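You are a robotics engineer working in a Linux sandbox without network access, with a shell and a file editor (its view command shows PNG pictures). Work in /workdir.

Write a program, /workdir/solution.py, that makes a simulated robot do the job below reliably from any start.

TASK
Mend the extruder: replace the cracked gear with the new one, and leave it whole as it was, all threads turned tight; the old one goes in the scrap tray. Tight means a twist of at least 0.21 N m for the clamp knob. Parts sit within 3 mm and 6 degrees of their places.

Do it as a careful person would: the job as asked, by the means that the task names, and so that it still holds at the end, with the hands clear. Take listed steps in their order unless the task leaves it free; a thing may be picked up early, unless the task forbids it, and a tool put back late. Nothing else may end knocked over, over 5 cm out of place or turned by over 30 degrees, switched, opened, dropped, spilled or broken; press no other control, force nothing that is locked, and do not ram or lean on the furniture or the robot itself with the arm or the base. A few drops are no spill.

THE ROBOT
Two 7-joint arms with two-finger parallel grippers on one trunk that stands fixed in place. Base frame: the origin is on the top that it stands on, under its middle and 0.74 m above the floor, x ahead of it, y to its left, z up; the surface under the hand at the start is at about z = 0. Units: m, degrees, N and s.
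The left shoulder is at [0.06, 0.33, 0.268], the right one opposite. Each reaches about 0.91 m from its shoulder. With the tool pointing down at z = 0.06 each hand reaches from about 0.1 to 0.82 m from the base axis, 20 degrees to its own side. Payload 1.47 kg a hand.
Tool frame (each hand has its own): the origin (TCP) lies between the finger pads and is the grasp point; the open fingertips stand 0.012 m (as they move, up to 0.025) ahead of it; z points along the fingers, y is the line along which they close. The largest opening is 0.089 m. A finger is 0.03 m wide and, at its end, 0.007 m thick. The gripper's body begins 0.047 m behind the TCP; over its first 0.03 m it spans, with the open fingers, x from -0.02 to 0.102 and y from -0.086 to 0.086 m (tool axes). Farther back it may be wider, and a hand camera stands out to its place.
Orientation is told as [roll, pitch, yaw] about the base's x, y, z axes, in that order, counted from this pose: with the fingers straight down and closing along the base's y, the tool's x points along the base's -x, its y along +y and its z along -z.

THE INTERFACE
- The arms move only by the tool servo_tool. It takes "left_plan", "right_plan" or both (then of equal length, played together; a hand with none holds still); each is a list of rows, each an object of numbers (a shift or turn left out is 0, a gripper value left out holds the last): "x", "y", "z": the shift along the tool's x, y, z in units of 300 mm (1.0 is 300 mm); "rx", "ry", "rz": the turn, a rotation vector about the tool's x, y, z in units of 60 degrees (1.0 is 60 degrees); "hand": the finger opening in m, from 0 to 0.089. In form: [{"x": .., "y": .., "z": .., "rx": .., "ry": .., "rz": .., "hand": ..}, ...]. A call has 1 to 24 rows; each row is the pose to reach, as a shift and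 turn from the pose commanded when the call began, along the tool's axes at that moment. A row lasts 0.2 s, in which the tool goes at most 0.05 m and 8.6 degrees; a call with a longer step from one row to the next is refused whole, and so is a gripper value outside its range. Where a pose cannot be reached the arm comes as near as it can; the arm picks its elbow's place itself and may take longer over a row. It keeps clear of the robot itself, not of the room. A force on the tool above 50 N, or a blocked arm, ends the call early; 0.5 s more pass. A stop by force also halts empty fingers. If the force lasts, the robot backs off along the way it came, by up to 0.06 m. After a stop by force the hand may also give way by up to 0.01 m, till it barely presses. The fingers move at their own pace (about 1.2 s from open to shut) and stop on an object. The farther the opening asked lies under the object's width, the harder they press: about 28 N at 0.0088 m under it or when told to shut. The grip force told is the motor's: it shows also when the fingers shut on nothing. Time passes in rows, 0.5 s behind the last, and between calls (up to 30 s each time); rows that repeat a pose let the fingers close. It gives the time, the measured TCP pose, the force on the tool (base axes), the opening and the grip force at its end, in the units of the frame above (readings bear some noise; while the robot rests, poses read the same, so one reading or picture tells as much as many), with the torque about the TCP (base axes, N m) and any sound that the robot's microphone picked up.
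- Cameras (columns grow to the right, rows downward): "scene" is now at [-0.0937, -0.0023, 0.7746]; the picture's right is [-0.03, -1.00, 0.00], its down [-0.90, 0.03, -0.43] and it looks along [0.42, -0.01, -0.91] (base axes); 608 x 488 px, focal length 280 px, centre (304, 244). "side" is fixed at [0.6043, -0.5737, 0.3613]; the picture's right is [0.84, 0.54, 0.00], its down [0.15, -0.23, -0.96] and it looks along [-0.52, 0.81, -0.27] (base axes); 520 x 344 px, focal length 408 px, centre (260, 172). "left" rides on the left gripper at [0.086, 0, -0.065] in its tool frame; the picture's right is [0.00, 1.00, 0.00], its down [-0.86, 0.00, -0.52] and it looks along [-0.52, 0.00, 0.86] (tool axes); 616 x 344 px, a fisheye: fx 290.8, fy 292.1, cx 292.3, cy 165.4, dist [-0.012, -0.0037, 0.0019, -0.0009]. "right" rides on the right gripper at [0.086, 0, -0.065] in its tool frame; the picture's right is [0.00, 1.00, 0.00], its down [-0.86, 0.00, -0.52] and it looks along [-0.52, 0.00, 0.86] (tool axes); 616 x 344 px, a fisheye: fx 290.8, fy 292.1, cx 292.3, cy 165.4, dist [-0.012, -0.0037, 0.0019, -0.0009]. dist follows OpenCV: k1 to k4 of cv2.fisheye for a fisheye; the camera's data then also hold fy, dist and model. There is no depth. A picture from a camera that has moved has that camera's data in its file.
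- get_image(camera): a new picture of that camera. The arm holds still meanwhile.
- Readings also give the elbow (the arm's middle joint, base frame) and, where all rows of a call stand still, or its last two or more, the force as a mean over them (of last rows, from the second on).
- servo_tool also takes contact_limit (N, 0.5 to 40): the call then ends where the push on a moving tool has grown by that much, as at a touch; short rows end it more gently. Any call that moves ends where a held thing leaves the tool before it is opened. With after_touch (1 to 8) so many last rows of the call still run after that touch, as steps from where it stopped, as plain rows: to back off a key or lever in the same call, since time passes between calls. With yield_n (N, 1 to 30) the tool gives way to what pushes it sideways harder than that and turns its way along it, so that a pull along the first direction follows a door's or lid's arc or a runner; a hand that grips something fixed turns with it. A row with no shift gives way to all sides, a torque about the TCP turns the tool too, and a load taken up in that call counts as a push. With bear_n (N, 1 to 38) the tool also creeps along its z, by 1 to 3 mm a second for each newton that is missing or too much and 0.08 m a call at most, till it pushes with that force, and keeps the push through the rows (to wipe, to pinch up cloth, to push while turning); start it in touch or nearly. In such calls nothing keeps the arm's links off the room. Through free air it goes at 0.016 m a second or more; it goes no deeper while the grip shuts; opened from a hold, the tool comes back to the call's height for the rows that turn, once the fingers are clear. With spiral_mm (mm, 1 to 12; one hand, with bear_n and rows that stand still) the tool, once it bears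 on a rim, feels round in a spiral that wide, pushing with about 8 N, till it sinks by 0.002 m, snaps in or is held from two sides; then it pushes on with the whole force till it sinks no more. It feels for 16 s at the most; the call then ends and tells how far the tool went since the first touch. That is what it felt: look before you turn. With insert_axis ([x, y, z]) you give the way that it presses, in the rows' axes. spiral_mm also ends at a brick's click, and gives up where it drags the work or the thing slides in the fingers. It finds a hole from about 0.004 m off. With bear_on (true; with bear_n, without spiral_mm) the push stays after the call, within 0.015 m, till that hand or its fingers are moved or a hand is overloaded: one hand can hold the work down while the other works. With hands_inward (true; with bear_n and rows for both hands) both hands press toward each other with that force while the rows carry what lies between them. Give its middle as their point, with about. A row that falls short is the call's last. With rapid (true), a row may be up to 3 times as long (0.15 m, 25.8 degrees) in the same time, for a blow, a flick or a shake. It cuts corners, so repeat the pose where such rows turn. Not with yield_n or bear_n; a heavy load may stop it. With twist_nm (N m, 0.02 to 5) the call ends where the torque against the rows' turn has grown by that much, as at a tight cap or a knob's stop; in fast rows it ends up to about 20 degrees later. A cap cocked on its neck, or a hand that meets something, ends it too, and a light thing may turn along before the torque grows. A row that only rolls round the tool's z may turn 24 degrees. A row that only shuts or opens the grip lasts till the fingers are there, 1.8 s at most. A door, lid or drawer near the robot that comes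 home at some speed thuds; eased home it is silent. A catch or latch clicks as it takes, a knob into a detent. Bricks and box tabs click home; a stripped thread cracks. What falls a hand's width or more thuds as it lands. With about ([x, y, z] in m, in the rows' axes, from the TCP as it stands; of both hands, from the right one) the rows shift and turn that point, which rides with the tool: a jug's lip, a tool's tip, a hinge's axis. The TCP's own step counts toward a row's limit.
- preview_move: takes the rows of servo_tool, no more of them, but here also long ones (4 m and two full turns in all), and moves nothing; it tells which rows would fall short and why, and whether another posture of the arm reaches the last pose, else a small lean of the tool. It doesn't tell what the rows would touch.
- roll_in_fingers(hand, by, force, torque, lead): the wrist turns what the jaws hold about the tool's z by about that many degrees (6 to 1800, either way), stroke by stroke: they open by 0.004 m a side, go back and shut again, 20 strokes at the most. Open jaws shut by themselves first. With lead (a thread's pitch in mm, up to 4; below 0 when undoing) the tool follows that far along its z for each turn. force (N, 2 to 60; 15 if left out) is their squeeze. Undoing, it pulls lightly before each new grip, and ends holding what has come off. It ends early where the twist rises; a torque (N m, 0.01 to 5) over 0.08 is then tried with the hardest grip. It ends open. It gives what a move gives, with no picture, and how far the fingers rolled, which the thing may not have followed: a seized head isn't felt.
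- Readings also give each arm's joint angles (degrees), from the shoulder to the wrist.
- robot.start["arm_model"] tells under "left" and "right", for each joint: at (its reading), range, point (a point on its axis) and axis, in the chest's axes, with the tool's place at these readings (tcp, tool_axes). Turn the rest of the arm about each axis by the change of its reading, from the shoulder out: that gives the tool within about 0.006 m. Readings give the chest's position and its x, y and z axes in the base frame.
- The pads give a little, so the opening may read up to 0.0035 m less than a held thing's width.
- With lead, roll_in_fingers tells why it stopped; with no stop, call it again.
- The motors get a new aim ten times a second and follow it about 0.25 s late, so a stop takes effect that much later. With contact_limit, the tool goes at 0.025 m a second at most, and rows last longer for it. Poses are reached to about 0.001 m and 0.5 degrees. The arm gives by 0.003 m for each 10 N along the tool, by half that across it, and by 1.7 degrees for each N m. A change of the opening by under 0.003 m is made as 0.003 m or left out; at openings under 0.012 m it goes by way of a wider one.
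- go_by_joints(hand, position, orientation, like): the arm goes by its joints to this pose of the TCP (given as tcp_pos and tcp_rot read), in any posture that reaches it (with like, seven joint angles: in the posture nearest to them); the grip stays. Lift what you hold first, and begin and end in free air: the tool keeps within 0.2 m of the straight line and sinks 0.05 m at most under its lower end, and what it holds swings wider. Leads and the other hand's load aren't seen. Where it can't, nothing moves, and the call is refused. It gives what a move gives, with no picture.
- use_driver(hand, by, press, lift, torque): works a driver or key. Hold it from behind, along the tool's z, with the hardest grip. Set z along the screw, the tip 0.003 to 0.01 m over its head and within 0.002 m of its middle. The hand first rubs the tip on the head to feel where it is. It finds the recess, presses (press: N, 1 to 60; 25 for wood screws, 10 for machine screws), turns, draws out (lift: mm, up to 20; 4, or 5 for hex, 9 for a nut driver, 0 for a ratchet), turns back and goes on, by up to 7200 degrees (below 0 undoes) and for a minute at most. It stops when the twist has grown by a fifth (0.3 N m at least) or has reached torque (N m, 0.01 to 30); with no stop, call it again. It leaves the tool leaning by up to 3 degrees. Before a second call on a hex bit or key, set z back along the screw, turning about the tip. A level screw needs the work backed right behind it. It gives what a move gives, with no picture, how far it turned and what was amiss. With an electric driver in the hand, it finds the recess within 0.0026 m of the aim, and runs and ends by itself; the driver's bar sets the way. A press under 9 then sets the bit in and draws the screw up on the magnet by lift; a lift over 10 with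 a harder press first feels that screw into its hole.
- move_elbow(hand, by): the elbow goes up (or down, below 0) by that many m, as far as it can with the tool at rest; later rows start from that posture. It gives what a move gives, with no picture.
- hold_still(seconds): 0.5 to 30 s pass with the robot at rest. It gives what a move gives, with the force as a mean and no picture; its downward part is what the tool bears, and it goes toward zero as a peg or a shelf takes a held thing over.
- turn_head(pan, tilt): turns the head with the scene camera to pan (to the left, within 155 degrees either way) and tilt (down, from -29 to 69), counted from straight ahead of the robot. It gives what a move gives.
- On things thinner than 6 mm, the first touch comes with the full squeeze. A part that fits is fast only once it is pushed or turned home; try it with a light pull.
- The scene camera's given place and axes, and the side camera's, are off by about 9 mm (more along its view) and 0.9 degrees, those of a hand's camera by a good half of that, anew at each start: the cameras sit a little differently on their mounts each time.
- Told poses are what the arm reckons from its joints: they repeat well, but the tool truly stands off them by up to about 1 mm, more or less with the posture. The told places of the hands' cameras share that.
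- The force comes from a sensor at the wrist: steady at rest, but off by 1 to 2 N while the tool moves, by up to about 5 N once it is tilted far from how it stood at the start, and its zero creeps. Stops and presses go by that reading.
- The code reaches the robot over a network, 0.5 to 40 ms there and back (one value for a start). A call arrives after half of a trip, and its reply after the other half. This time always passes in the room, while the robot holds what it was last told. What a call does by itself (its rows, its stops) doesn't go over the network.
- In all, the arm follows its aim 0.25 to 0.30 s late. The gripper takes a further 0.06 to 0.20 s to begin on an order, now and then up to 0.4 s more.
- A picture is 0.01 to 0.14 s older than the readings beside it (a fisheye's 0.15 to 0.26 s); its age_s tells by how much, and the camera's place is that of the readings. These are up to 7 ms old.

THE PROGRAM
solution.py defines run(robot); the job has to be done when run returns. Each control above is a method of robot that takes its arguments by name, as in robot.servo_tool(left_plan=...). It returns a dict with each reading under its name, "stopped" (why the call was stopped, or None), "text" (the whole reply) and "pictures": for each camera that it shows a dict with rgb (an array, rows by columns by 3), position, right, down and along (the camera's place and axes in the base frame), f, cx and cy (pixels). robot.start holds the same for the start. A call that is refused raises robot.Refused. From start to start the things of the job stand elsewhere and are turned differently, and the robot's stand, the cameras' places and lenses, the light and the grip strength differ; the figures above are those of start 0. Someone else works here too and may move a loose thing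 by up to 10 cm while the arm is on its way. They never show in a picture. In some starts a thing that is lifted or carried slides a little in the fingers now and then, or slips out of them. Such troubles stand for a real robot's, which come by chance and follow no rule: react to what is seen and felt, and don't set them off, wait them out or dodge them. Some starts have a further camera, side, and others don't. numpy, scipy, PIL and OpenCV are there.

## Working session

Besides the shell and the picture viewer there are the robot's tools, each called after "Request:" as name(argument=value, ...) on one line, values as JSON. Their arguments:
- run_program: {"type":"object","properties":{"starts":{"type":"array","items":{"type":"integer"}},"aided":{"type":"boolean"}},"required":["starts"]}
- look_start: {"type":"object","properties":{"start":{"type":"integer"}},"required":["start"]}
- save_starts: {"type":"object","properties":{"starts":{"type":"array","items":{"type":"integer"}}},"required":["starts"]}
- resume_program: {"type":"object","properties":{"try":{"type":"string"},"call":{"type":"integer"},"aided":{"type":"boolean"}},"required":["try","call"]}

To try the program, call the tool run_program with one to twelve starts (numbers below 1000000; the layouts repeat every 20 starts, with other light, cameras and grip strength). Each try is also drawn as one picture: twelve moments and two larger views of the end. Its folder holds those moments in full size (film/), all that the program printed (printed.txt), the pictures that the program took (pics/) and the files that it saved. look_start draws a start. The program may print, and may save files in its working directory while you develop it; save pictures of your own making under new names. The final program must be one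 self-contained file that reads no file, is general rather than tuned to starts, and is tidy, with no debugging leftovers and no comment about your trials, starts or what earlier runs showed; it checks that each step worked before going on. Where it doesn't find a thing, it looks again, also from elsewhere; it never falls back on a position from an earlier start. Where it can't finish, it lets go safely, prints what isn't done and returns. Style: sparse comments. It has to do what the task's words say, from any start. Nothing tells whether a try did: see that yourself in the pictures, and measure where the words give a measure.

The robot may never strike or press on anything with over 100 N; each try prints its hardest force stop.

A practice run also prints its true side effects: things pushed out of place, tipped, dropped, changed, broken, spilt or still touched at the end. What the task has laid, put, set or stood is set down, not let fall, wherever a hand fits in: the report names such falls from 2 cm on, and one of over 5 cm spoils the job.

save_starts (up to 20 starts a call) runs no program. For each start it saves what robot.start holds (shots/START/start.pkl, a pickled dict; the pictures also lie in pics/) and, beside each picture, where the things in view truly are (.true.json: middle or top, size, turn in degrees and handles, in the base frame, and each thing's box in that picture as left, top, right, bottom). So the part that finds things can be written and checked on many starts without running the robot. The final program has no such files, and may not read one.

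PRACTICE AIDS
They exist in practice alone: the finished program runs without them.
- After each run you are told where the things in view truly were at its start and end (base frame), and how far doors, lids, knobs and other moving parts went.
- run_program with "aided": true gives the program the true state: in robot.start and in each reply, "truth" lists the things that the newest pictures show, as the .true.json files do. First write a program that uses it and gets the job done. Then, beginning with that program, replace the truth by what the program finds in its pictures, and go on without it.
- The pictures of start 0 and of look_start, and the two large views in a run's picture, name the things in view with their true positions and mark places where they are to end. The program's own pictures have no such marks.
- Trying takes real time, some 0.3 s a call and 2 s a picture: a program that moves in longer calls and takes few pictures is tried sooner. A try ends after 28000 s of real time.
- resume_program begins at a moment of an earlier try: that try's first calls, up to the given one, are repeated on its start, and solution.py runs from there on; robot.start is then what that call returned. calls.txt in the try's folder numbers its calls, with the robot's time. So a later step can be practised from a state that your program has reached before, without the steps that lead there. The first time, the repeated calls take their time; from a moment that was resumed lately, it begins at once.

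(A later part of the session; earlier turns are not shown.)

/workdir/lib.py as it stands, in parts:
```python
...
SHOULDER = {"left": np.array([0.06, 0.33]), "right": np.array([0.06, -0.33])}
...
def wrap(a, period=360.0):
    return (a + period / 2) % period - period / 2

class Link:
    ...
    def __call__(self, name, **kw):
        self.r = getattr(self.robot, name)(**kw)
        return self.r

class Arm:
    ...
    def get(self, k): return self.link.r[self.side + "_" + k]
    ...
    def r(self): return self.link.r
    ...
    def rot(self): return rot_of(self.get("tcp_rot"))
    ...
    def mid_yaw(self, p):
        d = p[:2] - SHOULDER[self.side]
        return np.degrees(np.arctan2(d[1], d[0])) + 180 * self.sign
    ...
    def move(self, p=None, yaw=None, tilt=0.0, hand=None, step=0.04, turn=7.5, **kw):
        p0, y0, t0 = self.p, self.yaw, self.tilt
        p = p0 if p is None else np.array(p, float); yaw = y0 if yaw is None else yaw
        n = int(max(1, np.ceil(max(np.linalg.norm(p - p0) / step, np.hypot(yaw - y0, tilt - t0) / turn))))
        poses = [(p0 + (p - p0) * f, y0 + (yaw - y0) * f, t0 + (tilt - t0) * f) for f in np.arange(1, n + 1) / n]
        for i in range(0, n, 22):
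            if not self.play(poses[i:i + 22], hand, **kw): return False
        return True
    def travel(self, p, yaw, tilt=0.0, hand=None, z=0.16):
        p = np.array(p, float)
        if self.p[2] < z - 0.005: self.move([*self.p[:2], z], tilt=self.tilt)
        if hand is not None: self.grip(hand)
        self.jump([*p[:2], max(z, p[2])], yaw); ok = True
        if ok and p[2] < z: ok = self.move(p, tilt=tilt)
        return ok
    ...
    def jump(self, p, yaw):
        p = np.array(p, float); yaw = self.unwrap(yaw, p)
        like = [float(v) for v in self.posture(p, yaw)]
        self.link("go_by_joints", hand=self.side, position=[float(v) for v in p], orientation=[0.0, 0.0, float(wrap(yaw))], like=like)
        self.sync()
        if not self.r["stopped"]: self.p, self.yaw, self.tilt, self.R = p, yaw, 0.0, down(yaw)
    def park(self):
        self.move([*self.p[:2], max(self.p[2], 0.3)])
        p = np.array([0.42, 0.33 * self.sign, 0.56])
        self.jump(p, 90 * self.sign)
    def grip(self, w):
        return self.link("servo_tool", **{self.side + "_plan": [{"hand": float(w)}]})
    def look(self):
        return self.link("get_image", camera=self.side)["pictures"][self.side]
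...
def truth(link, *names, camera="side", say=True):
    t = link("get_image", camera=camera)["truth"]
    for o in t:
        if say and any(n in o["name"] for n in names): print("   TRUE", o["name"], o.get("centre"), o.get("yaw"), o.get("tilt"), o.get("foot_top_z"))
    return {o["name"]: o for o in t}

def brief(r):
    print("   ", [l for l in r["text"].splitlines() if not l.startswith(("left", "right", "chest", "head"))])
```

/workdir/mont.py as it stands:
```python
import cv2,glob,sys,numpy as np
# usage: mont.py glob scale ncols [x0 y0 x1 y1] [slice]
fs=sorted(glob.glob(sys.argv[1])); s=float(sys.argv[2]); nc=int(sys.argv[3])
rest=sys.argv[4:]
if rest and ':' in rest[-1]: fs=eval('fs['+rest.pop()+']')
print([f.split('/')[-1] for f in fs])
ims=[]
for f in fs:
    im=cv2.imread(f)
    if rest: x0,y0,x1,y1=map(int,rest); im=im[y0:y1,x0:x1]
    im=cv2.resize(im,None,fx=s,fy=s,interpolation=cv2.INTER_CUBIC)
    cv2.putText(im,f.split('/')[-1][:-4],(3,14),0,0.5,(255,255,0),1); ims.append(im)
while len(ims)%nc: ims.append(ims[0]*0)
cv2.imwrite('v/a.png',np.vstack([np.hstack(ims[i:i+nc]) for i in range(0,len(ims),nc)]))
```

View /workdir/start0/pics/000_scene.png

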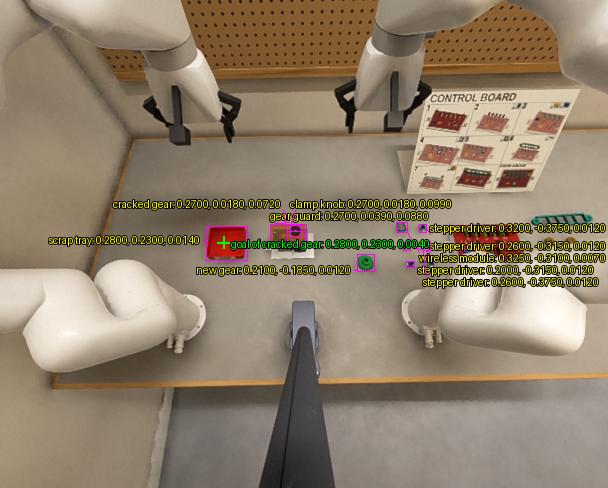

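```bash
cd /workdir && ls runs && ls runs/012_start0 runs/012_start0/pics | head -80 && ls runs/015_start12 runs/015_start12/pics && cat runs/015_start12/calls.txt | cut -c1-220 | head -70
```

```text
002_start0
003_start0
004_start0
005_start0
006_start0
007_start12
007_start7
008_start0
009_start0
010_start0
011_start0
012_start0
013_start0
014_start0
015_start1
015_start11
015_start12
015_start16
015_start2
015_start3
015_start4
015_start5
015_start6
015_start7
015_start8
015_start9
runs/012_start0:
calls.txt
film
film.png
pics
printed.txt
solution.py

runs/012_start0/pics:
000_left.json
000_left.png
000_right.json
000_right.png
000_scene.json
000_scene.png
000_side.json
000_side.png
006_left.json
006_left.png
090_side.json
090_side.png
091_left.json
091_left.png
101_left.json
101_left.png
105_left.json
105_left.png
109_left.json
109_left.png
118_left.json
118_left.png
121_left.json
121_left.png
126_left.json
126_left.png
134_left.json
134_left.png
136_left.json
136_left.png
139_left.json
139_left.png
142_left.json
142_left.png
143_side.json
143_side.png
147_left.json
147_left.png
148_side.json
148_side.png
150_left.json
150_left.png
151_side.json
151_side.png
154_left.json
154_left.png
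155_side.json
155_side.png
157_side.json
157_side.png
165_left.json
165_left.png
169_side.json
169_side.png
170_left.json
170_left.png
172_left.json
172_left.png
173_side.json
173_side.png
175_side.json
175_side.png
183_left.json
183_left.png
188_side.json
188_side.png
189_left.json
189_left.png
191_left.json
191_left.png
192_side.json
runs/015_start12:
calls.txt
film
film.png
pics
printed.txt
solution.py

runs/015_start12/pics:
000_left.json
000_left.png
000_right.json
000_right.png
000_scene.json
000_scene.png
000_side.json
000_side.png
006_left.json
006_left.png
007_scene.json
007_scene.png
011_left.json
011_left.png
015_left.json
015_left.png
018_left.json
018_left.png
022_left.json
022_left.png
025_left.json
025_left.png
029_left.json
029_left.png
032_left.json
032_left.png
036_left.json
036_left.png
041_left.json
041_left.png
046_left.json
046_left.png
048_left.json
048_left.png
052_left.json
052_left.png
1 0.8 s servo_tool
2 2.7 s go_by_joints
3 3.5 s servo_tool
4 5.6 s go_by_joints
5 5.6 s get_image
6 5.6 s get_image
7 8.2 s go_by_joints
8 9.0 s servo_tool
9 9.7 s servo_tool
10 9.8 s get_image
11 11.5 s servo_tool
12 12.3 s servo_tool
13 12.3 s get_image
14 14.1 s servo_tool
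15 14.9 s servo_tool
16 14.9 s get_image
17 16.7 s servo_tool
18 17.4 s servo_tool
19 17.4 s get_image
20 19.2 s servo_tool
21 20.0 s servo_tool
22 20.0 s get_image
23 21.8 s servo_tool
24 22.6 s servo_tool
25 22.6 s get_image
26 24.4 s servo_tool
27 25.1 s servo_tool
28 25.2 s get_image
29 26.9 s servo_tool
30 31.5 s servo_tool
31 31.5 s get_image
32 36.5 s servo_tool
33 37.6 s servo_tool
34 39.0 s servo_tool
35 39.0 s get_image
36 40.6 s servo_tool
37 42.2 s servo_tool
38 44.9 s go_by_joints
39 44.9 s get_image
40 46.1 s servo_tool
41 46.1 s get_image
42 47.5 s servo_tool
43 48.9 s servo_tool
44 48.9 s get_image
```

```bash
cd /workdir && python mont.py 'runs/015_start1/pics/*_left.png' 0.8 3
```

```text
['000_left.png', '006_left.png', '011_left.png', '015_left.png', '018_left.png', '022_left.png', '025_left.png', '029_left.png', '032_left.png']
```

View /workdir/v/a.png

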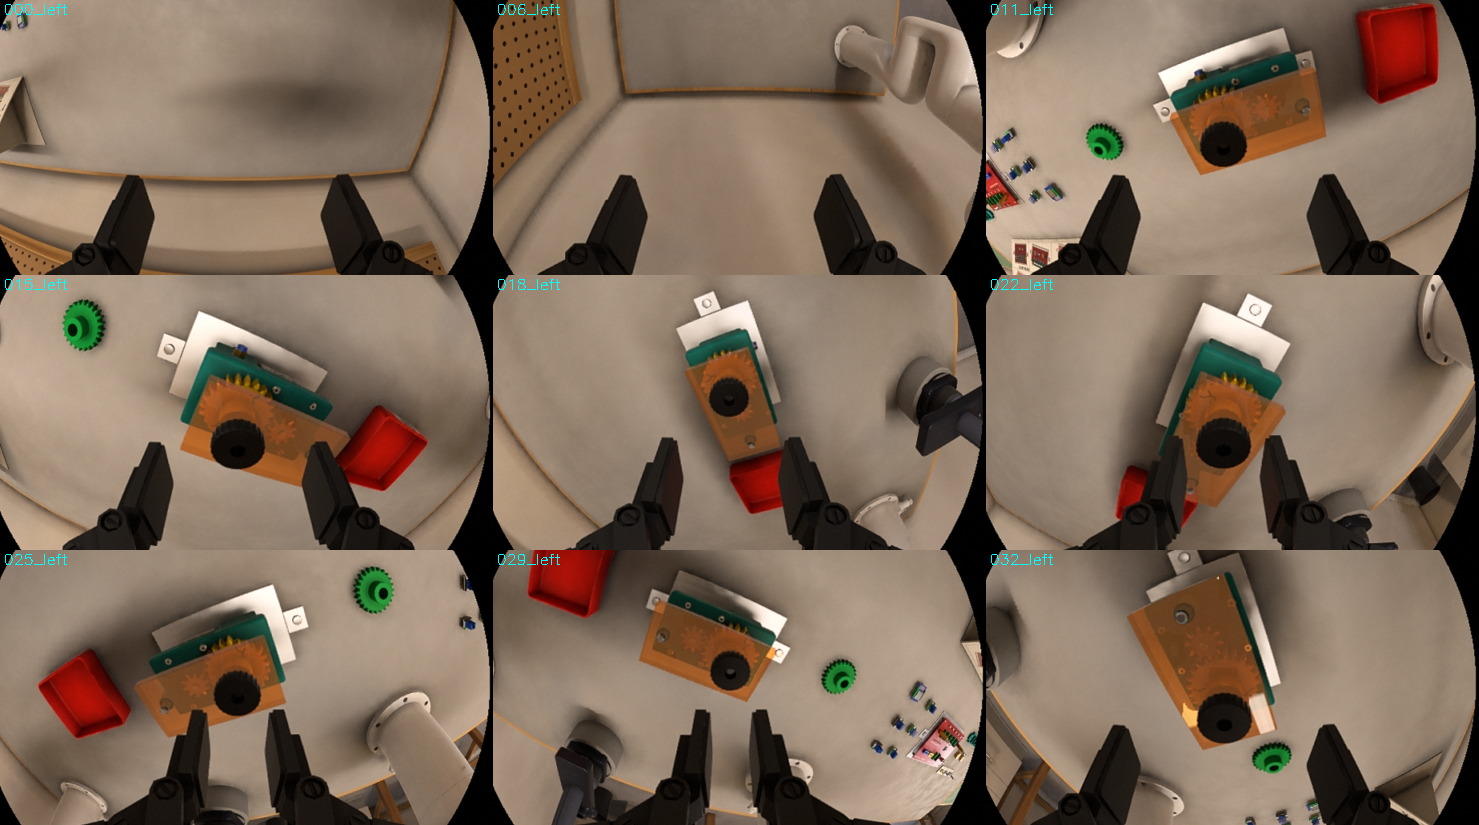

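View /workdir/runs/015_start12/film.png

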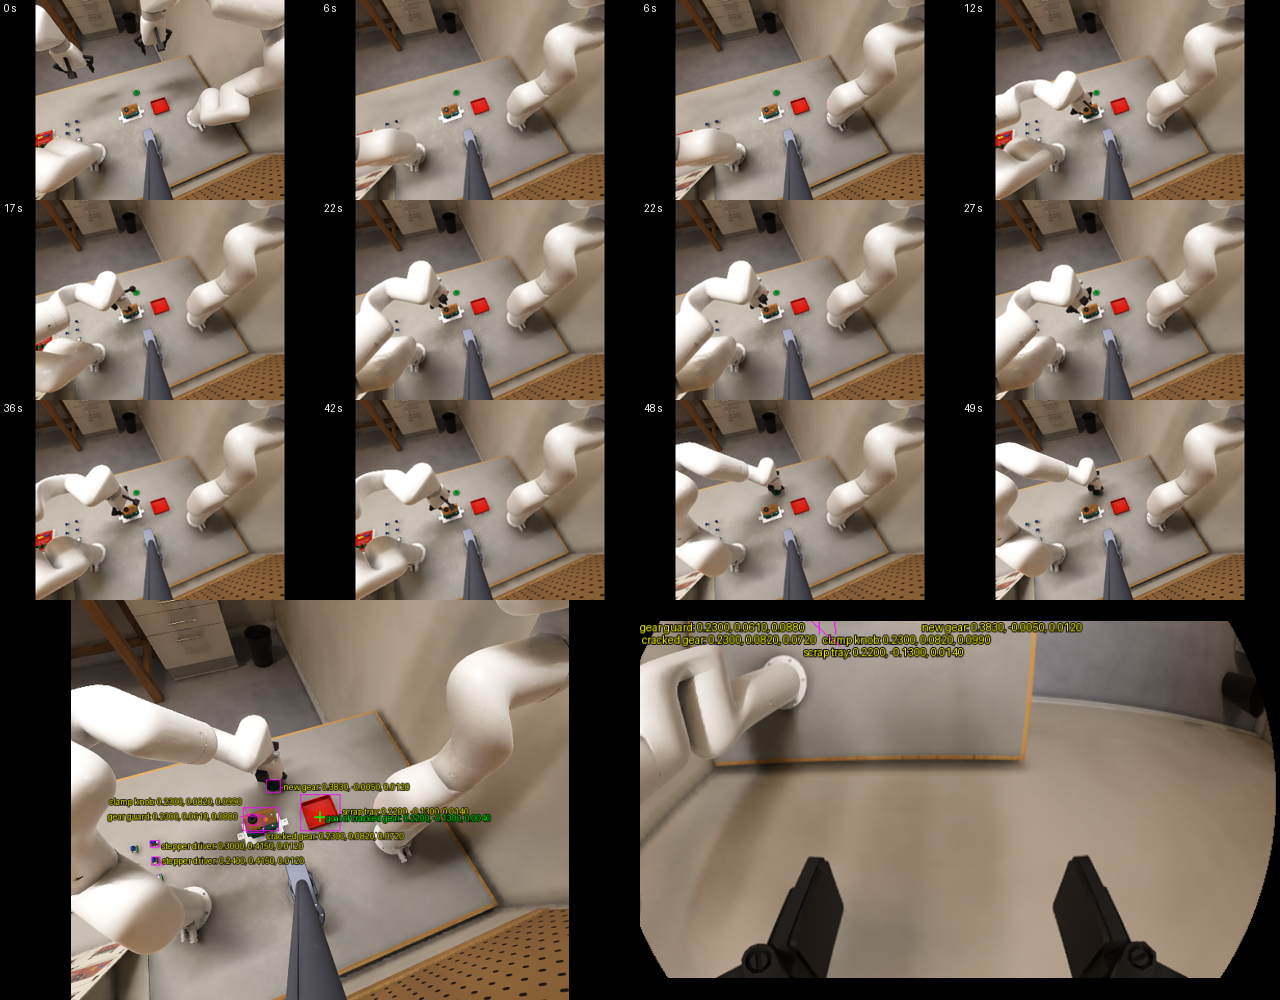

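```bash
cd /workdir && python mont.py 'runs/012_start0/pics/*_left.png' 0.8 3 1:13
```

```text
['006_left.png', '091_left.png', '101_left.png', '105_left.png', '109_left.png', '118_left.png', '121_left.png', '126_left.png', '134_left.png', '136_left.png', '139_left.png', '142_left.png']
```

View /workdir/v/a.png

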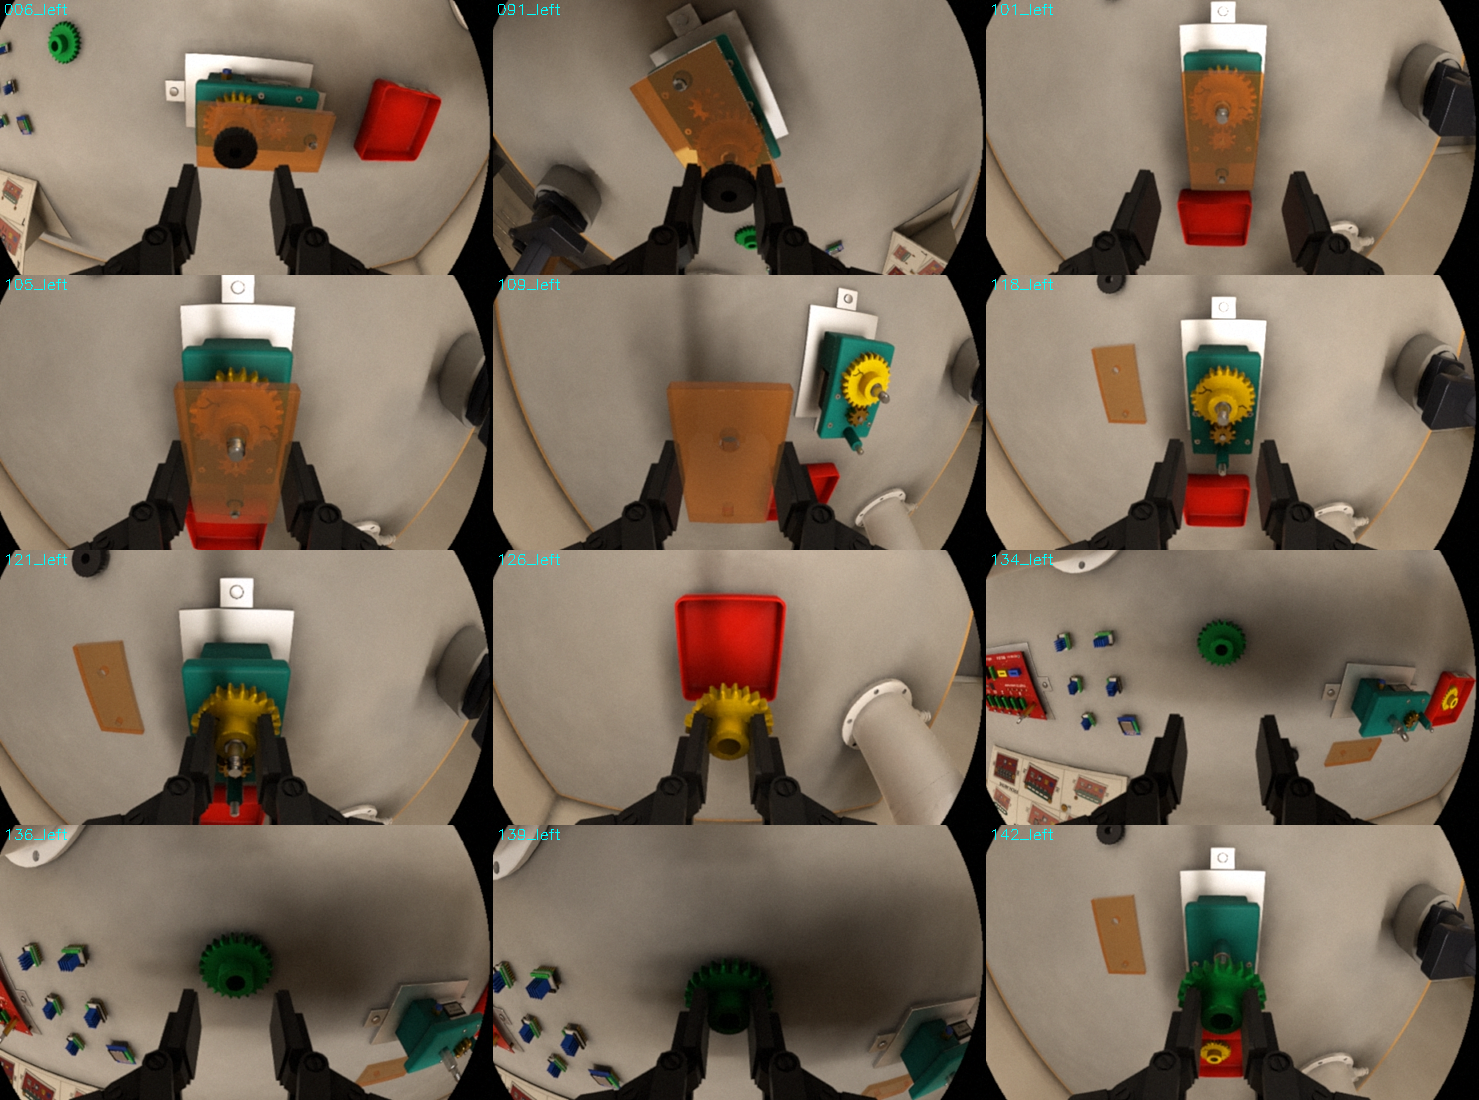

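```bash
cd /workdir && python - <<'E'
s=open('lib.py').read()
s=s.replace('''        self.r = getattr(self.robot, name)(**kw)
        return self.r''','''        r = getattr(self.robot, name)(**kw)
        self.r = {**self.r, **r} if name == "get_image" else r
        return self.r''')
open('lib.py','w').write(s)
E
cat > t.py <<'E'

def run(robot):
    link = Link(robot)
    T = {o["name"]: o for o in robot.start["truth"]}
    k = np.array(T["clamp knob"]["centre"]); g = np.array(T["new gear"]["centre"])
    arms = {s: Arm(link, s) for s in SHOULDER}
    side = min(arms, key=lambda s: max(abs(np.linalg.norm(p[:2] - SHOULDER[s]) - 0.47) for p in (g, k)))
    a = arms[side]; b = arms["left" if side == "right" else "right"]
    b.park(); a.park()
    log = []
    def snap(tag):
        a.look(); r = dict(a.r); r["tag"] = tag; r["side"] = side; log.append(r)
        return {o["name"]: o for o in r["truth"]}
    link("get_image", camera="scene")
    mid = a.mid_yaw(k)
    a.travel([k[0], k[1], 0.16], mid - 120)
    for i, (dy, z) in enumerate(((-120, 0.16), (-60, 0.135), (0, 0.19), (0, 0.135), (60, 0.16), (120, 0.135))):
        a.move([k[0], k[1], z], mid + dy); snap("knob")
    a.move([k[0], k[1], 0.18])
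    away = (g - k)[:2] / np.linalg.norm((g - k)[:2]) + (g[:2] / np.linalg.norm(g[:2])) * (2 if np.linalg.norm(g[:2]) < 0.2 else 0)
    yaw = np.degrees(np.arctan2(away[1], away[0])) + 180
    m = a.mid_yaw(g); yaw = m + np.clip(wrap(yaw - m), -140, 140)
    a.travel([g[0], g[1], 0.17], yaw, hand=0.04); yaw = a.yaw
    g2 = g
    for z in (0.17, 0.11, 0.07):
        for _ in range(3):
            a.move([g2[0], g2[1], z]); g3 = np.array(snap("near")["new gear"]["centre"])
            if np.linalg.norm(g3 - g2) < 0.003: break
            print("moved at", z, g2, g3); g2 = g3
            a.move([*a.p[:2], 0.17]); a.move([g2[0], g2[1], 0.17])
    if not a.move([g2[0], g2[1], 0.037], step=0.01, contact_limit=5): print("touch")
    a.grip(0.0)
    def rel(tag):
        o = snap(tag).get("new gear")
        print(tag, a.r["clock"], a.get("opening"), None if o is None else (np.round(a.rot.T @ (np.array(o["centre"]) - a.pos) * 1000).tolist(), round(wrap(o["yaw"] - a.yaw)), o["tilt"]))
    def chk():
        if a.r["stopped"]: brief(a.r)
    rel("held")
    for i in range(2):
        a.move([g2[0], g2[1], 0.1]); chk()
        a.move([g2[0], g2[1], 0.16]); chk(); rel("up")
        a.jump([k[0] + 0.12, k[1], 0.16], 90 * a.sign); chk(); rel("far")
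        if a.get("opening") < 0.01: break
        a.jump([g2[0], g2[1], 0.16], yaw); chk()
        if a.get("opening") < 0.01: break
    t = truth(link, "new gear", camera="scene")
    pickle.dump(log, open("log.pkl", "wb"))
E
cat lib.py t.py > solution.py
```

```text
(no output)
```

Request:
run_program(starts=[1,2,3,4,5,6,7,8,9,10,11,12], aided=true)

```text
start 1: the program ran to its end; ended at 46 s after 43 calls; force stops 0; side effects: ex gear is still touched; picture: runs/016_start1/film.png
truly, at the start (base frame, m): new gear middle [0.277, -0.291, 0.012], turned -83.0 degrees; gear guard middle [0.27, -0.111, 0.088], turned -90.0 degrees; clamp knob middle [0.27, -0.132, 0.099], turned -90.0 degrees; cracked gear middle [0.27, -0.132, 0.072], turned -82.0 degrees; scrap top [0.28, 0.08, 0.004], turned -90.0 degrees; wireless module middle [0.325, -0.46, 0.007], turned -84.0 degrees; scrap tray middle [0.28, 0.08, 0.014], turned -90.0 degrees; stepper driver middle [0.32, -0.525, 0.012], turned -78.0 degrees; stepper driver middle [0.26, -0.465, 0.012], turned 90.0 degrees; stepper driver middle [0.26, -0.525, 0.012], turned -98.0 degrees; stepper driver middle [0.2, -0.465, 0.012], turned 0.0 degrees; leaflet middle [0.549, -0.71, 0.133], turned -90.0 degrees; stepper driver middle [0.2, -0.525, 0.012], turned -90.0 degrees
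truly, at the end (base frame, m): new gear middle [0.276, -0.291, 0.134], turned -84.0 degrees; gear guard middle [0.27, -0.111, 0.088], turned -90.0 degrees; clamp knob middle [0.27, -0.132, 0.099], turned -90.0 degrees; cracked gear middle [0.27, -0.132, 0.072], turned -82.0 degrees; scrap top [0.28, 0.08, 0.004], turned -90.0 degrees; stepper driver middle [0.26, -0.465, 0.012], turned 90.0 degrees; wireless module middle [0.325, -0.46, 0.007], turned -84.0 degrees; stepper driver middle [0.2, -0.465, 0.012], turned 0.0 degrees; stepper driver middle [0.26, -0.525, 0.012], turned -98.0 degrees; stepper driver middle [0.32, -0.525, 0.012], turned -78.0 degrees; stepper driver middle [0.2, -0.525, 0.012], turned -90.0 degrees; scrap tray middle [0.28, 0.08, 0.014], turned -90.0 degrees
held 35.4 0.0227 ([0.0, 1.0, 25.0], -176, 0)
up 37.3 0.0227 ([0.0, 1.0, 26.0], -176, 0)
far 38.6 0.0227 ([0.0, 1.0, 26.0], -176, 0)
up 43.4 0.0227 ([-0.0, 1.0, 26.0], -176, 0)
far 44.7 0.0227 ([0.0, -0.0, 26.0], -176, 0)
   TRUE new gear [0.276, -0.291, 0.134] -84.0 0 [0.122, 0.146]

start 2: the program ran to its end; ended at 44 s after 43 calls; force stops 0; side effects: ex gear is still touched; picture: runs/016_start2/film.png
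truly, at the start (base frame, m): new gear middle [0.176, -0.201, 0.012], turned -35.0 degrees; gear guard middle [0.22, -0.011, 0.088], turned -90.0 degrees; clamp knob middle [0.22, -0.032, 0.099], turned -90.0 degrees; cracked gear middle [0.22, -0.032, 0.072], turned -82.0 degrees; scrap top [0.23, 0.18, 0.004], turned -90.0 degrees; scrap tray middle [0.23, 0.18, 0.014], turned -90.0 degrees; wireless module middle [0.275, -0.36, 0.007], turned -84.0 degrees; stepper driver middle [0.21, -0.365, 0.012], turned 90.0 degrees; stepper driver middle [0.27, -0.425, 0.012], turned -78.0 degrees
truly, at the end (base frame, m): new gear middle [0.177, -0.201, 0.135], turned -35.0 degrees; gear guard middle [0.22, -0.011, 0.088], turned -90.0 degrees; clamp knob middle [0.22, -0.032, 0.099], turned -90.0 degrees; cracked gear middle [0.22, -0.032, 0.072], turned -82.0 degrees; scrap top [0.23, 0.18, 0.004], turned -90.0 degrees; stepper driver middle [0.15, -0.365, 0.012], turned 0.0 degrees; stepper driver middle [0.21, -0.365, 0.012], turned 90.0 degrees; wireless module middle [0.275, -0.36, 0.007], turned -84.0 degrees; stepper driver middle [0.15, -0.425, 0.012], turned -90.0 degrees; stepper driver middle [0.21, -0.425, 0.012], turned -98.0 degrees; stepper driver middle [0.27, -0.425, 0.012], turned -78.0 degrees; scrap tray middle [0.23, 0.18, 0.014], turned -90.0 degrees
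held 31.4 0.0229 ([-0.0, -0.0, 25.0], -110, 0)
up 33.4 0.0229 ([-0.0, -0.0, 25.0], -110, 0)
far 35.5 0.0229 ([-0.0, 0.0, 25.0], -110, 0)
up 40.4 0.0229 ([0.0, -1.0, 25.0], -110, 0)
far 41.9 0.0229 ([-0.0, 0.0, 25.0], -110, 0)
   TRUE new gear [0.178, -0.201, 0.135] -35.0 0 [0.123, 0.146]

start 3: the program ran to its end; ended at 46 s after 43 calls; force stops 0; side effects: ex gear is still touched; picture: runs/016_start3/film.png
truly, at the start (base frame, m): new gear middle [0.133, -0.007, 0.012], turned -173.0 degrees; gear guard middle [0.27, -0.061, 0.088], turned -90.0 degrees; clamp knob middle [0.27, -0.082, 0.099], turned -90.0 degrees; cracked gear middle [0.27, -0.082, 0.072], turned -82.0 degrees; scrap top [0.28, 0.13, 0.004], turned -90.0 degrees; wireless module middle [0.325, -0.41, 0.007], turned -84.0 degrees; stepper driver middle [0.32, -0.475, 0.012], turned -78.0 degrees; scrap tray middle [0.28, 0.13, 0.014], turned -90.0 degrees; stepper driver middle [0.26, -0.415, 0.012], turned 90.0 degrees; stepper driver middle [0.26, -0.475, 0.012], turned -98.0 degrees; leaflet middle [0.549, -0.66, 0.133], turned -90.0 degrees; stepper driver middle [0.2, -0.415, 0.012], turned 0.0 degrees; stepper driver middle [0.2, -0.475, 0.012], turned -90.0 degrees
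truly, at the end (base frame, m): new gear middle [0.132, -0.007, 0.135], turned -174.0 degrees; gear guard middle [0.27, -0.061, 0.088], turned -90.0 degrees; clamp knob middle [0.27, -0.082, 0.099], turned -90.0 degrees; cracked gear middle [0.27, -0.082, 0.072], turned -82.0 degrees; scrap top [0.28, 0.13, 0.004], turned -90.0 degrees; scrap tray middle [0.28, 0.13, 0.014], turned -90.0 degrees; stepper driver middle [0.2, -0.415, 0.012], turned 0.0 degrees
held 28.4 0.0228 ([0.0, 0.0, 25.0], -12, 0)
up 30.5 0.0228 ([-1.0, 0.0, 25.0], -12, 0)
far 33.9 0.0228 ([-1.0, 1.0, 25.0], -12, 0)
up 39.5 0.0228 ([-0.0, -0.0, 25.0], -12, 0)
far 42.9 0.0228 ([-1.0, 0.0, 25.0], -12, 0)
   TRUE new gear [0.132, -0.007, 0.135] -174.0 0 [0.123, 0.147]

start 4: the program ran to its end; ended at 53 s after 43 calls; force stops 0; side effects: ex gear is still touched; picture: runs/016_start4/film.png
truly, at the start (base frame, m): new gear middle [0.389, -0.047, 0.012], turned 151.0 degrees; gear guard middle [0.32, 0.089, 0.088], turned -90.0 degrees; clamp knob middle [0.32, 0.068, 0.099], turned -90.0 degrees; cracked gear middle [0.32, 0.068, 0.072], turned -82.0 degrees; scrap top [0.33, 0.28, 0.004], turned -90.0 degrees; scrap tray middle [0.33, 0.28, 0.014], turned -90.0 degrees; wireless module middle [0.375, -0.26, 0.007], turned -84.0 degrees; stepper driver middle [0.31, -0.265, 0.012], turned 90.0 degrees; stepper driver middle [0.37, -0.325, 0.012], turned -78.0 degrees; stepper driver middle [0.31, -0.325, 0.012], turned -98.0 degrees; stepper driver middle [0.25, -0.265, 0.012], turned 0.0 degrees; stepper driver middle [0.25, -0.325, 0.012], turned -90.0 degrees
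truly, at the end (base frame, m): new gear middle [0.389, -0.048, 0.135], turned 148.0 degrees; gear guard middle [0.32, 0.089, 0.088], turned -90.0 degrees; clamp knob middle [0.32, 0.068, 0.099], turned -90.0 degrees; cracked gear middle [0.32, 0.068, 0.072], turned -82.0 degrees; scrap top [0.33, 0.28, 0.004], turned -90.0 degrees; wireless module middle [0.375, -0.26, 0.007], turned -84.0 degrees; stepper driver middle [0.31, -0.265, 0.012], turned 90.0 degrees; stepper driver middle [0.25, -0.265, 0.012], turned 0.0 degrees; stepper driver middle [0.37, -0.325, 0.012], turned -78.0 degrees; stepper driver middle [0.31, -0.325, 0.012], turned -98.0 degrees; stepper driver middle [0.25, -0.325, 0.012], turned -90.0 degrees; scrap tray middle [0.33, 0.28, 0.014], turned -90.0 degrees
held 34.6 0.0228 ([1.0, 1.0, 25.0], 30, 0)
up 36.6 0.0228 ([1.0, 1.0, 25.0], 30, 0)
far 40.2 0.0228 ([0.0, -1.0, 26.0], 30, 0)
up 45.9 0.0228 ([1.0, 0.0, 25.0], 30, 0)
far 49.4 0.0228 ([0.0, -0.0, 25.0], 27, 0)
   TRUE new gear [0.389, -0.048, 0.135] 148.0 0 [0.123, 0.147]

start 5: the program ran to its end; ended at 43 s after 43 calls; force stops 0; side effects: ex gear is still touched; picture: runs/016_start5/film.png
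truly, at the start (base frame, m): new gear middle [0.263, -0.199, 0.012], turned -127.0 degrees; gear guard middle [0.27, 0.039, 0.088], turned -90.0 degrees; clamp knob middle [0.27, 0.018, 0.099], turned -90.0 degrees; cracked gear middle [0.27, 0.018, 0.072], turned -82.0 degrees; scrap top [0.28, 0.23, 0.004], turned -90.0 degrees; scrap tray middle [0.28, 0.23, 0.014], turned -90.0 degrees; wireless module middle [0.325, -0.31, 0.007], turned -84.0 degrees; stepper driver middle [0.26, -0.315, 0.012], turned 90.0 degrees; stepper driver middle [0.32, -0.375, 0.012], turned -78.0 degrees; stepper driver middle [0.2, -0.315, 0.012], turned 0.0 degrees; stepper driver middle [0.26, -0.375, 0.012], turned -98.0 degrees
truly, at the end (base frame, m): new gear middle [0.263, -0.197, 0.134], turned -128.0 degrees; gear guard middle [0.27, 0.039, 0.088], turned -90.0 degrees; clamp knob middle [0.27, 0.018, 0.099], turned -90.0 degrees; cracked gear middle [0.27, 0.018, 0.072], turned -82.0 degrees; scrap top [0.28, 0.23, 0.004], turned -90.0 degrees; stepper driver middle [0.26, -0.315, 0.012], turned 90.0 degrees; wireless module middle [0.325, -0.31, 0.007], turned -84.0 degrees; stepper driver middle [0.2, -0.315, 0.012], turned 0.0 degrees; stepper driver middle [0.26, -0.375, 0.012], turned -98.0 degrees; stepper driver middle [0.32, -0.375, 0.012], turned -78.0 degrees; stepper driver middle [0.2, -0.375, 0.012], turned -90.0 degrees
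held 30.1 0.0228 ([-1.0, 0.0, 25.0], 144, 0)
up 32.2 0.0228 ([-1.0, 1.0, 26.0], 144, 0)
far 34.3 0.0228 ([-0.0, 1.0, 26.0], 144, 0)
up 39.2 0.0228 ([-1.0, 0.0, 25.0], 144, 0)
far 41.3 0.0228 ([-1.0, 0.0, 26.0], 144, 0)
   TRUE new gear [0.263, -0.197, 0.134] -128.0 0 [0.122, 0.146]

start 6: the program ran to its end; ended at 41 s after 43 calls; force stops 0; side effects: ex gear is still touched; picture: runs/016_start6/film.png
truly, at the start (base frame, m): new gear middle [0.252, -0.201, 0.012], turned -70.0 degrees; gear guard middle [0.22, -0.061, 0.088], turned -90.0 degrees; clamp knob middle [0.22, -0.082, 0.099], turned -90.0 degrees; cracked gear middle [0.22, -0.082, 0.072], turned -82.0 degrees; scrap top [0.23, 0.13, 0.004], turned -90.0 degrees; wireless module middle [0.275, -0.41, 0.007], turned -84.0 degrees; stepper driver middle [0.27, -0.475, 0.012], turned -78.0 degrees; scrap tray middle [0.23, 0.13, 0.014], turned -90.0 degrees; stepper driver middle [0.21, -0.415, 0.012], turned 90.0 degrees; stepper driver middle [0.21, -0.475, 0.012], turned -98.0 degrees; leaflet middle [0.499, -0.66, 0.133], turned -90.0 degrees; stepper driver middle [0.15, -0.415, 0.012], turned 0.0 degrees; stepper driver middle [0.15, -0.475, 0.012], turned -90.0 degrees
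truly, at the end (base frame, m): new gear middle [0.251, -0.201, 0.132], turned -65.0 degrees; gear guard middle [0.22, -0.061, 0.088], turned -90.0 degrees; clamp knob middle [0.22, -0.082, 0.099], turned -90.0 degrees; cracked gear middle [0.22, -0.082, 0.072], turned -82.0 degrees; scrap top [0.23, 0.13, 0.004], turned -90.0 degrees; wireless module middle [0.275, -0.41, 0.007], turned -84.0 degrees; stepper driver middle [0.21, -0.415, 0.012], turned 90.0 degrees; stepper driver middle [0.15, -0.415, 0.012], turned 0.0 degrees; stepper driver middle [0.27, -0.475, 0.012], turned -78.0 degrees; stepper driver middle [0.21, -0.475, 0.012], turned -98.0 degrees; stepper driver middle [0.15, -0.475, 0.012], turned -90.0 degrees; scrap tray middle [0.23, 0.13, 0.014], turned -90.0 degrees
held 31.1 0.0229 ([-0.0, 0.0, 26.0], -174, 0)
up 33.3 0.0229 ([-1.0, -0.0, 26.0], -174, 0)
far 34.6 0.0229 ([-0.0, -0.0, 27.0], -175, 0)
up 38.0 0.0229 ([-1.0, -0.0, 26.0], -173, 0)
far 39.3 0.0229 ([-1.0, 0.0, 28.0], -170, 1)
   TRUE new gear [0.251, -0.201, 0.132] -65.0 1 [0.119, 0.144]

start 7: the program ran to its end; ended at 46 s after 43 calls; force stops 0; side effects: ex gear is still touched; picture: runs/016_start7/film.png
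truly, at the start (base frame, m): new gear middle [0.439, 0.0, 0.012], turned -104.0 degrees; gear guard middle [0.32, -0.111, 0.088], turned -90.0 degrees; clamp knob middle [0.32, -0.132, 0.099], turned -90.0 degrees; cracked gear middle [0.32, -0.132, 0.072], turned -82.0 degrees; scrap top [0.33, 0.08, 0.004], turned -90.0 degrees; scrap tray middle [0.33, 0.08, 0.014], turned -90.0 degrees; wireless module middle [0.375, -0.46, 0.007], turned -84.0 degrees; stepper driver middle [0.31, -0.465, 0.012], turned 90.0 degrees; stepper driver middle [0.25, -0.465, 0.012], turned 0.0 degrees; stepper driver middle [0.37, -0.525, 0.012], turned -78.0 degrees; stepper driver middle [0.31, -0.525, 0.012], turned -98.0 degrees; stepper driver middle [0.25, -0.525, 0.012], turned -90.0 degrees
truly, at the end (base frame, m): new gear middle [0.439, 0.0, 0.135], turned -104.0 degrees; gear guard middle [0.32, -0.111, 0.088], turned -90.0 degrees; clamp knob middle [0.32, -0.132, 0.099], turned -90.0 degrees; cracked gear middle [0.32, -0.132, 0.072], turned -82.0 degrees; scrap top [0.33, 0.08, 0.004], turned -90.0 degrees; scrap tray middle [0.33, 0.08, 0.014], turned -90.0 degrees
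held 29.0 0.0227 ([-0.0, -0.0, 25.0], 28, 0)
up 30.9 0.0227 ([0.0, 0.0, 25.0], 28, 0)
far 34.2 0.0227 ([1.0, 0.0, 25.0], 28, 0)
up 39.4 0.0227 ([-0.0, 0.0, 25.0], 28, 0)
far 42.6 0.0227 ([-0.0, 0.0, 25.0], 28, 0)
   TRUE new gear [0.439, 0.0, 0.135] -104.0 0 [0.123, 0.146]

start 8: the program ran to its end; ended at 51 s after 43 calls; force stops 0; side effects: ex gear is still touched; picture: runs/016_start8/film.png
truly, at the start (base frame, m): new gear middle [0.424, -0.035, 0.012], turned -65.0 degrees; gear guard middle [0.32, 0.039, 0.088], turned -90.0 degrees; clamp knob middle [0.32, 0.018, 0.099], turned -90.0 degrees; cracked gear middle [0.32, 0.018, 0.072], turned -82.0 degrees; scrap top [0.33, 0.23, 0.004], turned -90.0 degrees; scrap tray middle [0.33, 0.23, 0.014], turned -90.0 degrees; wireless module middle [0.375, -0.31, 0.007], turned -84.0 degrees; stepper driver middle [0.31, -0.315, 0.012], turned 90.0 degrees; stepper driver middle [0.25, -0.315, 0.012], turned 0.0 degrees; stepper driver middle [0.37, -0.375, 0.012], turned -78.0 degrees; stepper driver middle [0.31, -0.375, 0.012], turned -98.0 degrees
truly, at the end (base frame, m): new gear middle [0.425, -0.035, 0.128], turned -61.0 degrees; gear guard middle [0.32, 0.039, 0.088], turned -90.0 degrees; clamp knob middle [0.32, 0.018, 0.099], turned -90.0 degrees; cracked gear middle [0.32, 0.018, 0.072], turned -82.0 degrees; scrap top [0.33, 0.23, 0.004], turned -90.0 degrees; wireless module middle [0.375, -0.31, 0.007], turned -84.0 degrees; scrap tray middle [0.33, 0.23, 0.014], turned -90.0 degrees; stepper driver middle [0.31, -0.315, 0.012], turned 90.0 degrees; stepper driver middle [0.25, -0.315, 0.012], turned 0.0 degrees; stepper driver middle [0.37, -0.375, 0.012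], turned -78.0 degrees; stepper driver middle [0.31, -0.375, 0.012], turned -98.0 degrees; stepper driver middle [0.25, -0.375, 0.012], turned -90.0 degrees
held 34.5 0.0227 ([-0.0, -0.0, 25.0], 142, 0)
up 36.5 0.0227 ([0.0, -1.0, 30.0], 146, 0)
far 39.7 0.0227 ([0.0, 1.0, 33.0], 146, 0)
up 44.7 0.0227 ([1.0, -0.0, 32.0], 146, 0)
far 47.7 0.0227 ([1.0, 1.0, 32.0], 146, 0)
   TRUE new gear [0.425, -0.035, 0.128] -61.0 0 [0.116, 0.139]

start 9: the program ran to its end; ended at 42 s after 43 calls; force stops 0; side effects: ex gear is still touched; picture: runs/016_start9/film.png
truly, at the start (base frame, m): new gear middle [0.179, -0.073, 0.012], turned 66.0 degrees; gear guard middle [0.32, -0.011, 0.088], turned -90.0 degrees; clamp knob middle [0.32, -0.032, 0.099], turned -90.0 degrees; cracked gear middle [0.32, -0.032, 0.072], turned -82.0 degrees; scrap top [0.33, 0.18, 0.004], turned -90.0 degrees; scrap tray middle [0.33, 0.18, 0.014], turned -90.0 degrees; wireless module middle [0.375, -0.36, 0.007], turned -84.0 degrees; stepper driver middle [0.31, -0.365, 0.012], turned 90.0 degrees; stepper driver middle [0.25, -0.365, 0.012], turned 0.0 degrees; stepper driver middle [0.37, -0.425, 0.012], turned -78.0 degrees; stepper driver middle [0.31, -0.425, 0.012], turned -98.0 degrees; stepper driver middle [0.25, -0.425, 0.012], turned -90.0 degrees
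truly, at the end (base frame, m): new gear middle [0.179, -0.073, 0.135], turned 66.0 degrees; gear guard middle [0.32, -0.011, 0.088], turned -90.0 degrees; clamp knob middle [0.32, -0.032, 0.099], turned -90.0 degrees; cracked gear middle [0.32, -0.032, 0.072], turned -82.0 degrees; scrap top [0.33, 0.18, 0.004], turned -90.0 degrees; scrap tray middle [0.33, 0.18, 0.014], turned -90.0 degrees; stepper driver middle [0.25, -0.365, 0.012], turned 0.0 degrees; stepper driver middle [0.31, -0.365, 0.012], turned 90.0 degrees; wireless module middle [0.375, -0.36, 0.007], turned -84.0 degrees; stepper driver middle [0.25, -0.425, 0.012], turned -90.0 degrees; stepper driver middle [0.31, -0.425, 0.012], turned -98.0 degrees; stepper driver middle [0.37, -0.425, 0.012], turned -78.0 degrees
held 29.2 0.0227 ([-0.0, 0.0, 25.0], -65, 0)
up 31.2 0.0227 ([-1.0, 0.0, 25.0], -65, 0)
far 33.5 0.0227 ([0.0, 1.0, 26.0], -64, 0)
up 37.6 0.0227 ([0.0, -0.0, 25.0], -65, 0)
far 39.7 0.0227 ([0.0, 1.0, 25.0], -64, 0)
   TRUE new gear [0.179, -0.073, 0.135] 66.0 0 [0.123, 0.146]

start 10: the program ran to its end; ended at 42 s after 43 calls; force stops 0; side effects: ex gear is still touched; picture: runs/016_start10/film.png
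truly, at the start (base frame, m): new gear middle [0.4, -0.147, 0.012], turned 127.0 degrees; gear guard middle [0.27, -0.061, 0.088], turned -90.0 degrees; clamp knob middle [0.27, -0.082, 0.099], turned -90.0 degrees; cracked gear middle [0.27, -0.082, 0.072], turned -82.0 degrees; scrap top [0.28, 0.13, 0.004], turned -90.0 degrees; scrap tray middle [0.28, 0.13, 0.014], turned -90.0 degrees; wireless module middle [0.325, -0.41, 0.007], turned -84.0 degrees; stepper driver middle [0.26, -0.415, 0.012], turned 90.0 degrees; stepper driver middle [0.2, -0.415, 0.012], turned 0.0 degrees; stepper driver middle [0.32, -0.475, 0.012], turned -78.0 degrees; stepper driver middle [0.26, -0.475, 0.012], turned -98.0 degrees; stepper driver middle [0.2, -0.475, 0.012], turned -90.0 degrees
truly, at the end (base frame, m): new gear middle [0.4, -0.147, 0.135], turned 127.0 degrees; gear guard middle [0.27, -0.061, 0.088], turned -90.0 degrees; clamp knob middle [0.27, -0.082, 0.099], turned -90.0 degrees; cracked gear middle [0.27, -0.082, 0.072], turned -82.0 degrees; scrap top [0.28, 0.13, 0.004], turned -90.0 degrees; wireless module middle [0.325, -0.41, 0.007], turned -84.0 degrees; stepper driver middle [0.26, -0.415, 0.012], turned 90.0 degrees; scrap tray middle [0.28, 0.13, 0.014], turned -90.0 degrees; stepper driver middle [0.2, -0.415, 0.012], turned 0.0 degrees; stepper driver middle [0.32, -0.475, 0.012], turned -78.0 degrees; stepper driver middle [0.26, -0.475, 0.012], turned -98.0 degrees; stepper driver middle [0.2, -0.475, 0.012], turned -90.0 degrees
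held 29.2 0.0226 ([-1.0, -0.0, 25.0], -26, 0)
up 31.2 0.0226 ([0.0, -0.0, 26.0], -26, 0)
far 33.2 0.0226 ([-1.0, -0.0, 26.0], -26, 0)
up 37.4 0.0226 ([-0.0, -1.0, 26.0], -26, 0)
far 39.5 0.0226 ([-0.0, -0.0, 26.0], -26, 0)
   TRUE new gear [0.4, -0.147, 0.135] 127.0 0 [0.123, 0.146]

start 11: the program ran to its end; ended at 45 s after 43 calls; force stops 0; side effects: ex gear is still touched; picture: runs/016_start11/film.png
truly, at the start (base frame, m): new gear middle [0.318, -0.102, 0.012], turned 43.0 degrees; gear guard middle [0.32, 0.089, 0.088], turned -90.0 degrees; clamp knob middle [0.32, 0.068, 0.099], turned -90.0 degrees; cracked gear middle [0.32, 0.068, 0.072], turned -82.0 degrees; scrap top [0.33, 0.28, 0.004], turned -90.0 degrees; scrap tray middle [0.33, 0.28, 0.014], turned -90.0 degrees; wireless module middle [0.375, -0.26, 0.007], turned -84.0 degrees; stepper driver middle [0.31, -0.265, 0.012], turned 90.0 degrees
truly, at the end (base frame, m): new gear middle [0.319, -0.1, 0.135], turned 43.0 degrees; gear guard middle [0.32, 0.089, 0.088], turned -90.0 degrees; clamp knob middle [0.32, 0.068, 0.099], turned -90.0 degrees; cracked gear middle [0.32, 0.068, 0.072], turned -82.0 degrees; scrap top [0.33, 0.28, 0.004], turned -90.0 degrees; stepper driver middle [0.31, -0.265, 0.012], turned 90.0 degrees; wireless module middle [0.375, -0.26, 0.007], turned -84.0 degrees; stepper driver middle [0.25, -0.265, 0.012], turned 0.0 degrees; stepper driver middle [0.31, -0.325, 0.012], turned -98.0 degrees; stepper driver middle [0.37, -0.325, 0.012], turned -78.0 degrees; stepper driver middle [0.25, -0.325, 0.012], turned -90.0 degrees; scrap tray middle [0.33, 0.28, 0.014], turned -90.0 degrees
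held 31.1 0.0227 ([-0.0, -0.0, 25.0], -46, 0)
up 33.1 0.0227 ([0.0, -0.0, 25.0], -46, 0)
far 35.3 0.0227 ([-1.0, -1.0, 25.0], -46, 0)
up 40.2 0.0227 ([0.0, 0.0, 25.0], -46, 0)
far 42.4 0.0227 ([-0.0, 0.0, 25.0], -46, 0)
   TRUE new gear [0.319, -0.1, 0.135] 43.0 0 [0.123, 0.146]

start 12: the program ran to its end; ended at 50 s after 43 calls; force stops 0; side effects: ex gear is still touched; picture: runs/016_start12/film.png
truly, at the start (base frame, m): new gear middle [0.383, -0.005, 0.012], turned -58.0 degrees; gear guard middle [0.23, 0.061, 0.088], turned 90.0 degrees; clamp knob middle [0.23, 0.082, 0.099], turned 90.0 degrees; cracked gear middle [0.23, 0.082, 0.072], turned 98.0 degrees; scrap top [0.22, -0.13, 0.004], turned 90.0 degrees; stepper driver middle [0.3, 0.415, 0.012], turned 180.0 degrees; stepper driver middle [0.24, 0.415, 0.012], turned -90.0 degrees; scrap tray middle [0.22, -0.13, 0.014], turned 90.0 degrees; stepper driver middle [0.3, 0.475, 0.012], turned 90.0 degrees; wireless module middle [0.175, 0.41, 0.007], turned 96.0 degrees; stepper driver middle [0.24, 0.475, 0.012], turned 82.0 degrees; stepper driver middle [0.18, 0.475, 0.012], turned 102.0 degrees
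truly, at the end (base frame, m): new gear middle [0.384, -0.005, 0.134], turned -58.0 degrees; gear guard middle [0.23, 0.061, 0.088], turned 90.0 degrees; clamp knob middle [0.23, 0.082, 0.099], turned 90.0 degrees; cracked gear middle [0.23, 0.082, 0.072], turned 98.0 degrees; scrap top [0.22, -0.13, 0.004], turned 90.0 degrees; scrap tray middle [0.22, -0.13, 0.014], turned 90.0 degrees
held 34.2 0.0227 ([0.0, -1.0, 25.0], 152, 0)
up 36.3 0.0227 ([-0.0, -0.0, 25.0], 152, 0)
far 39.2 0.0227 ([-0.0, 1.0, 26.0], 152, 0)
up 44.1 0.0227 ([0.0, -1.0, 26.0], 152, 0)
far 47.0 0.0227 ([1.0, 0.0, 26.0], 152, 0)
   TRUE new gear [0.384, -0.005, 0.134] -58.0 0 [0.123, 0.146]
```

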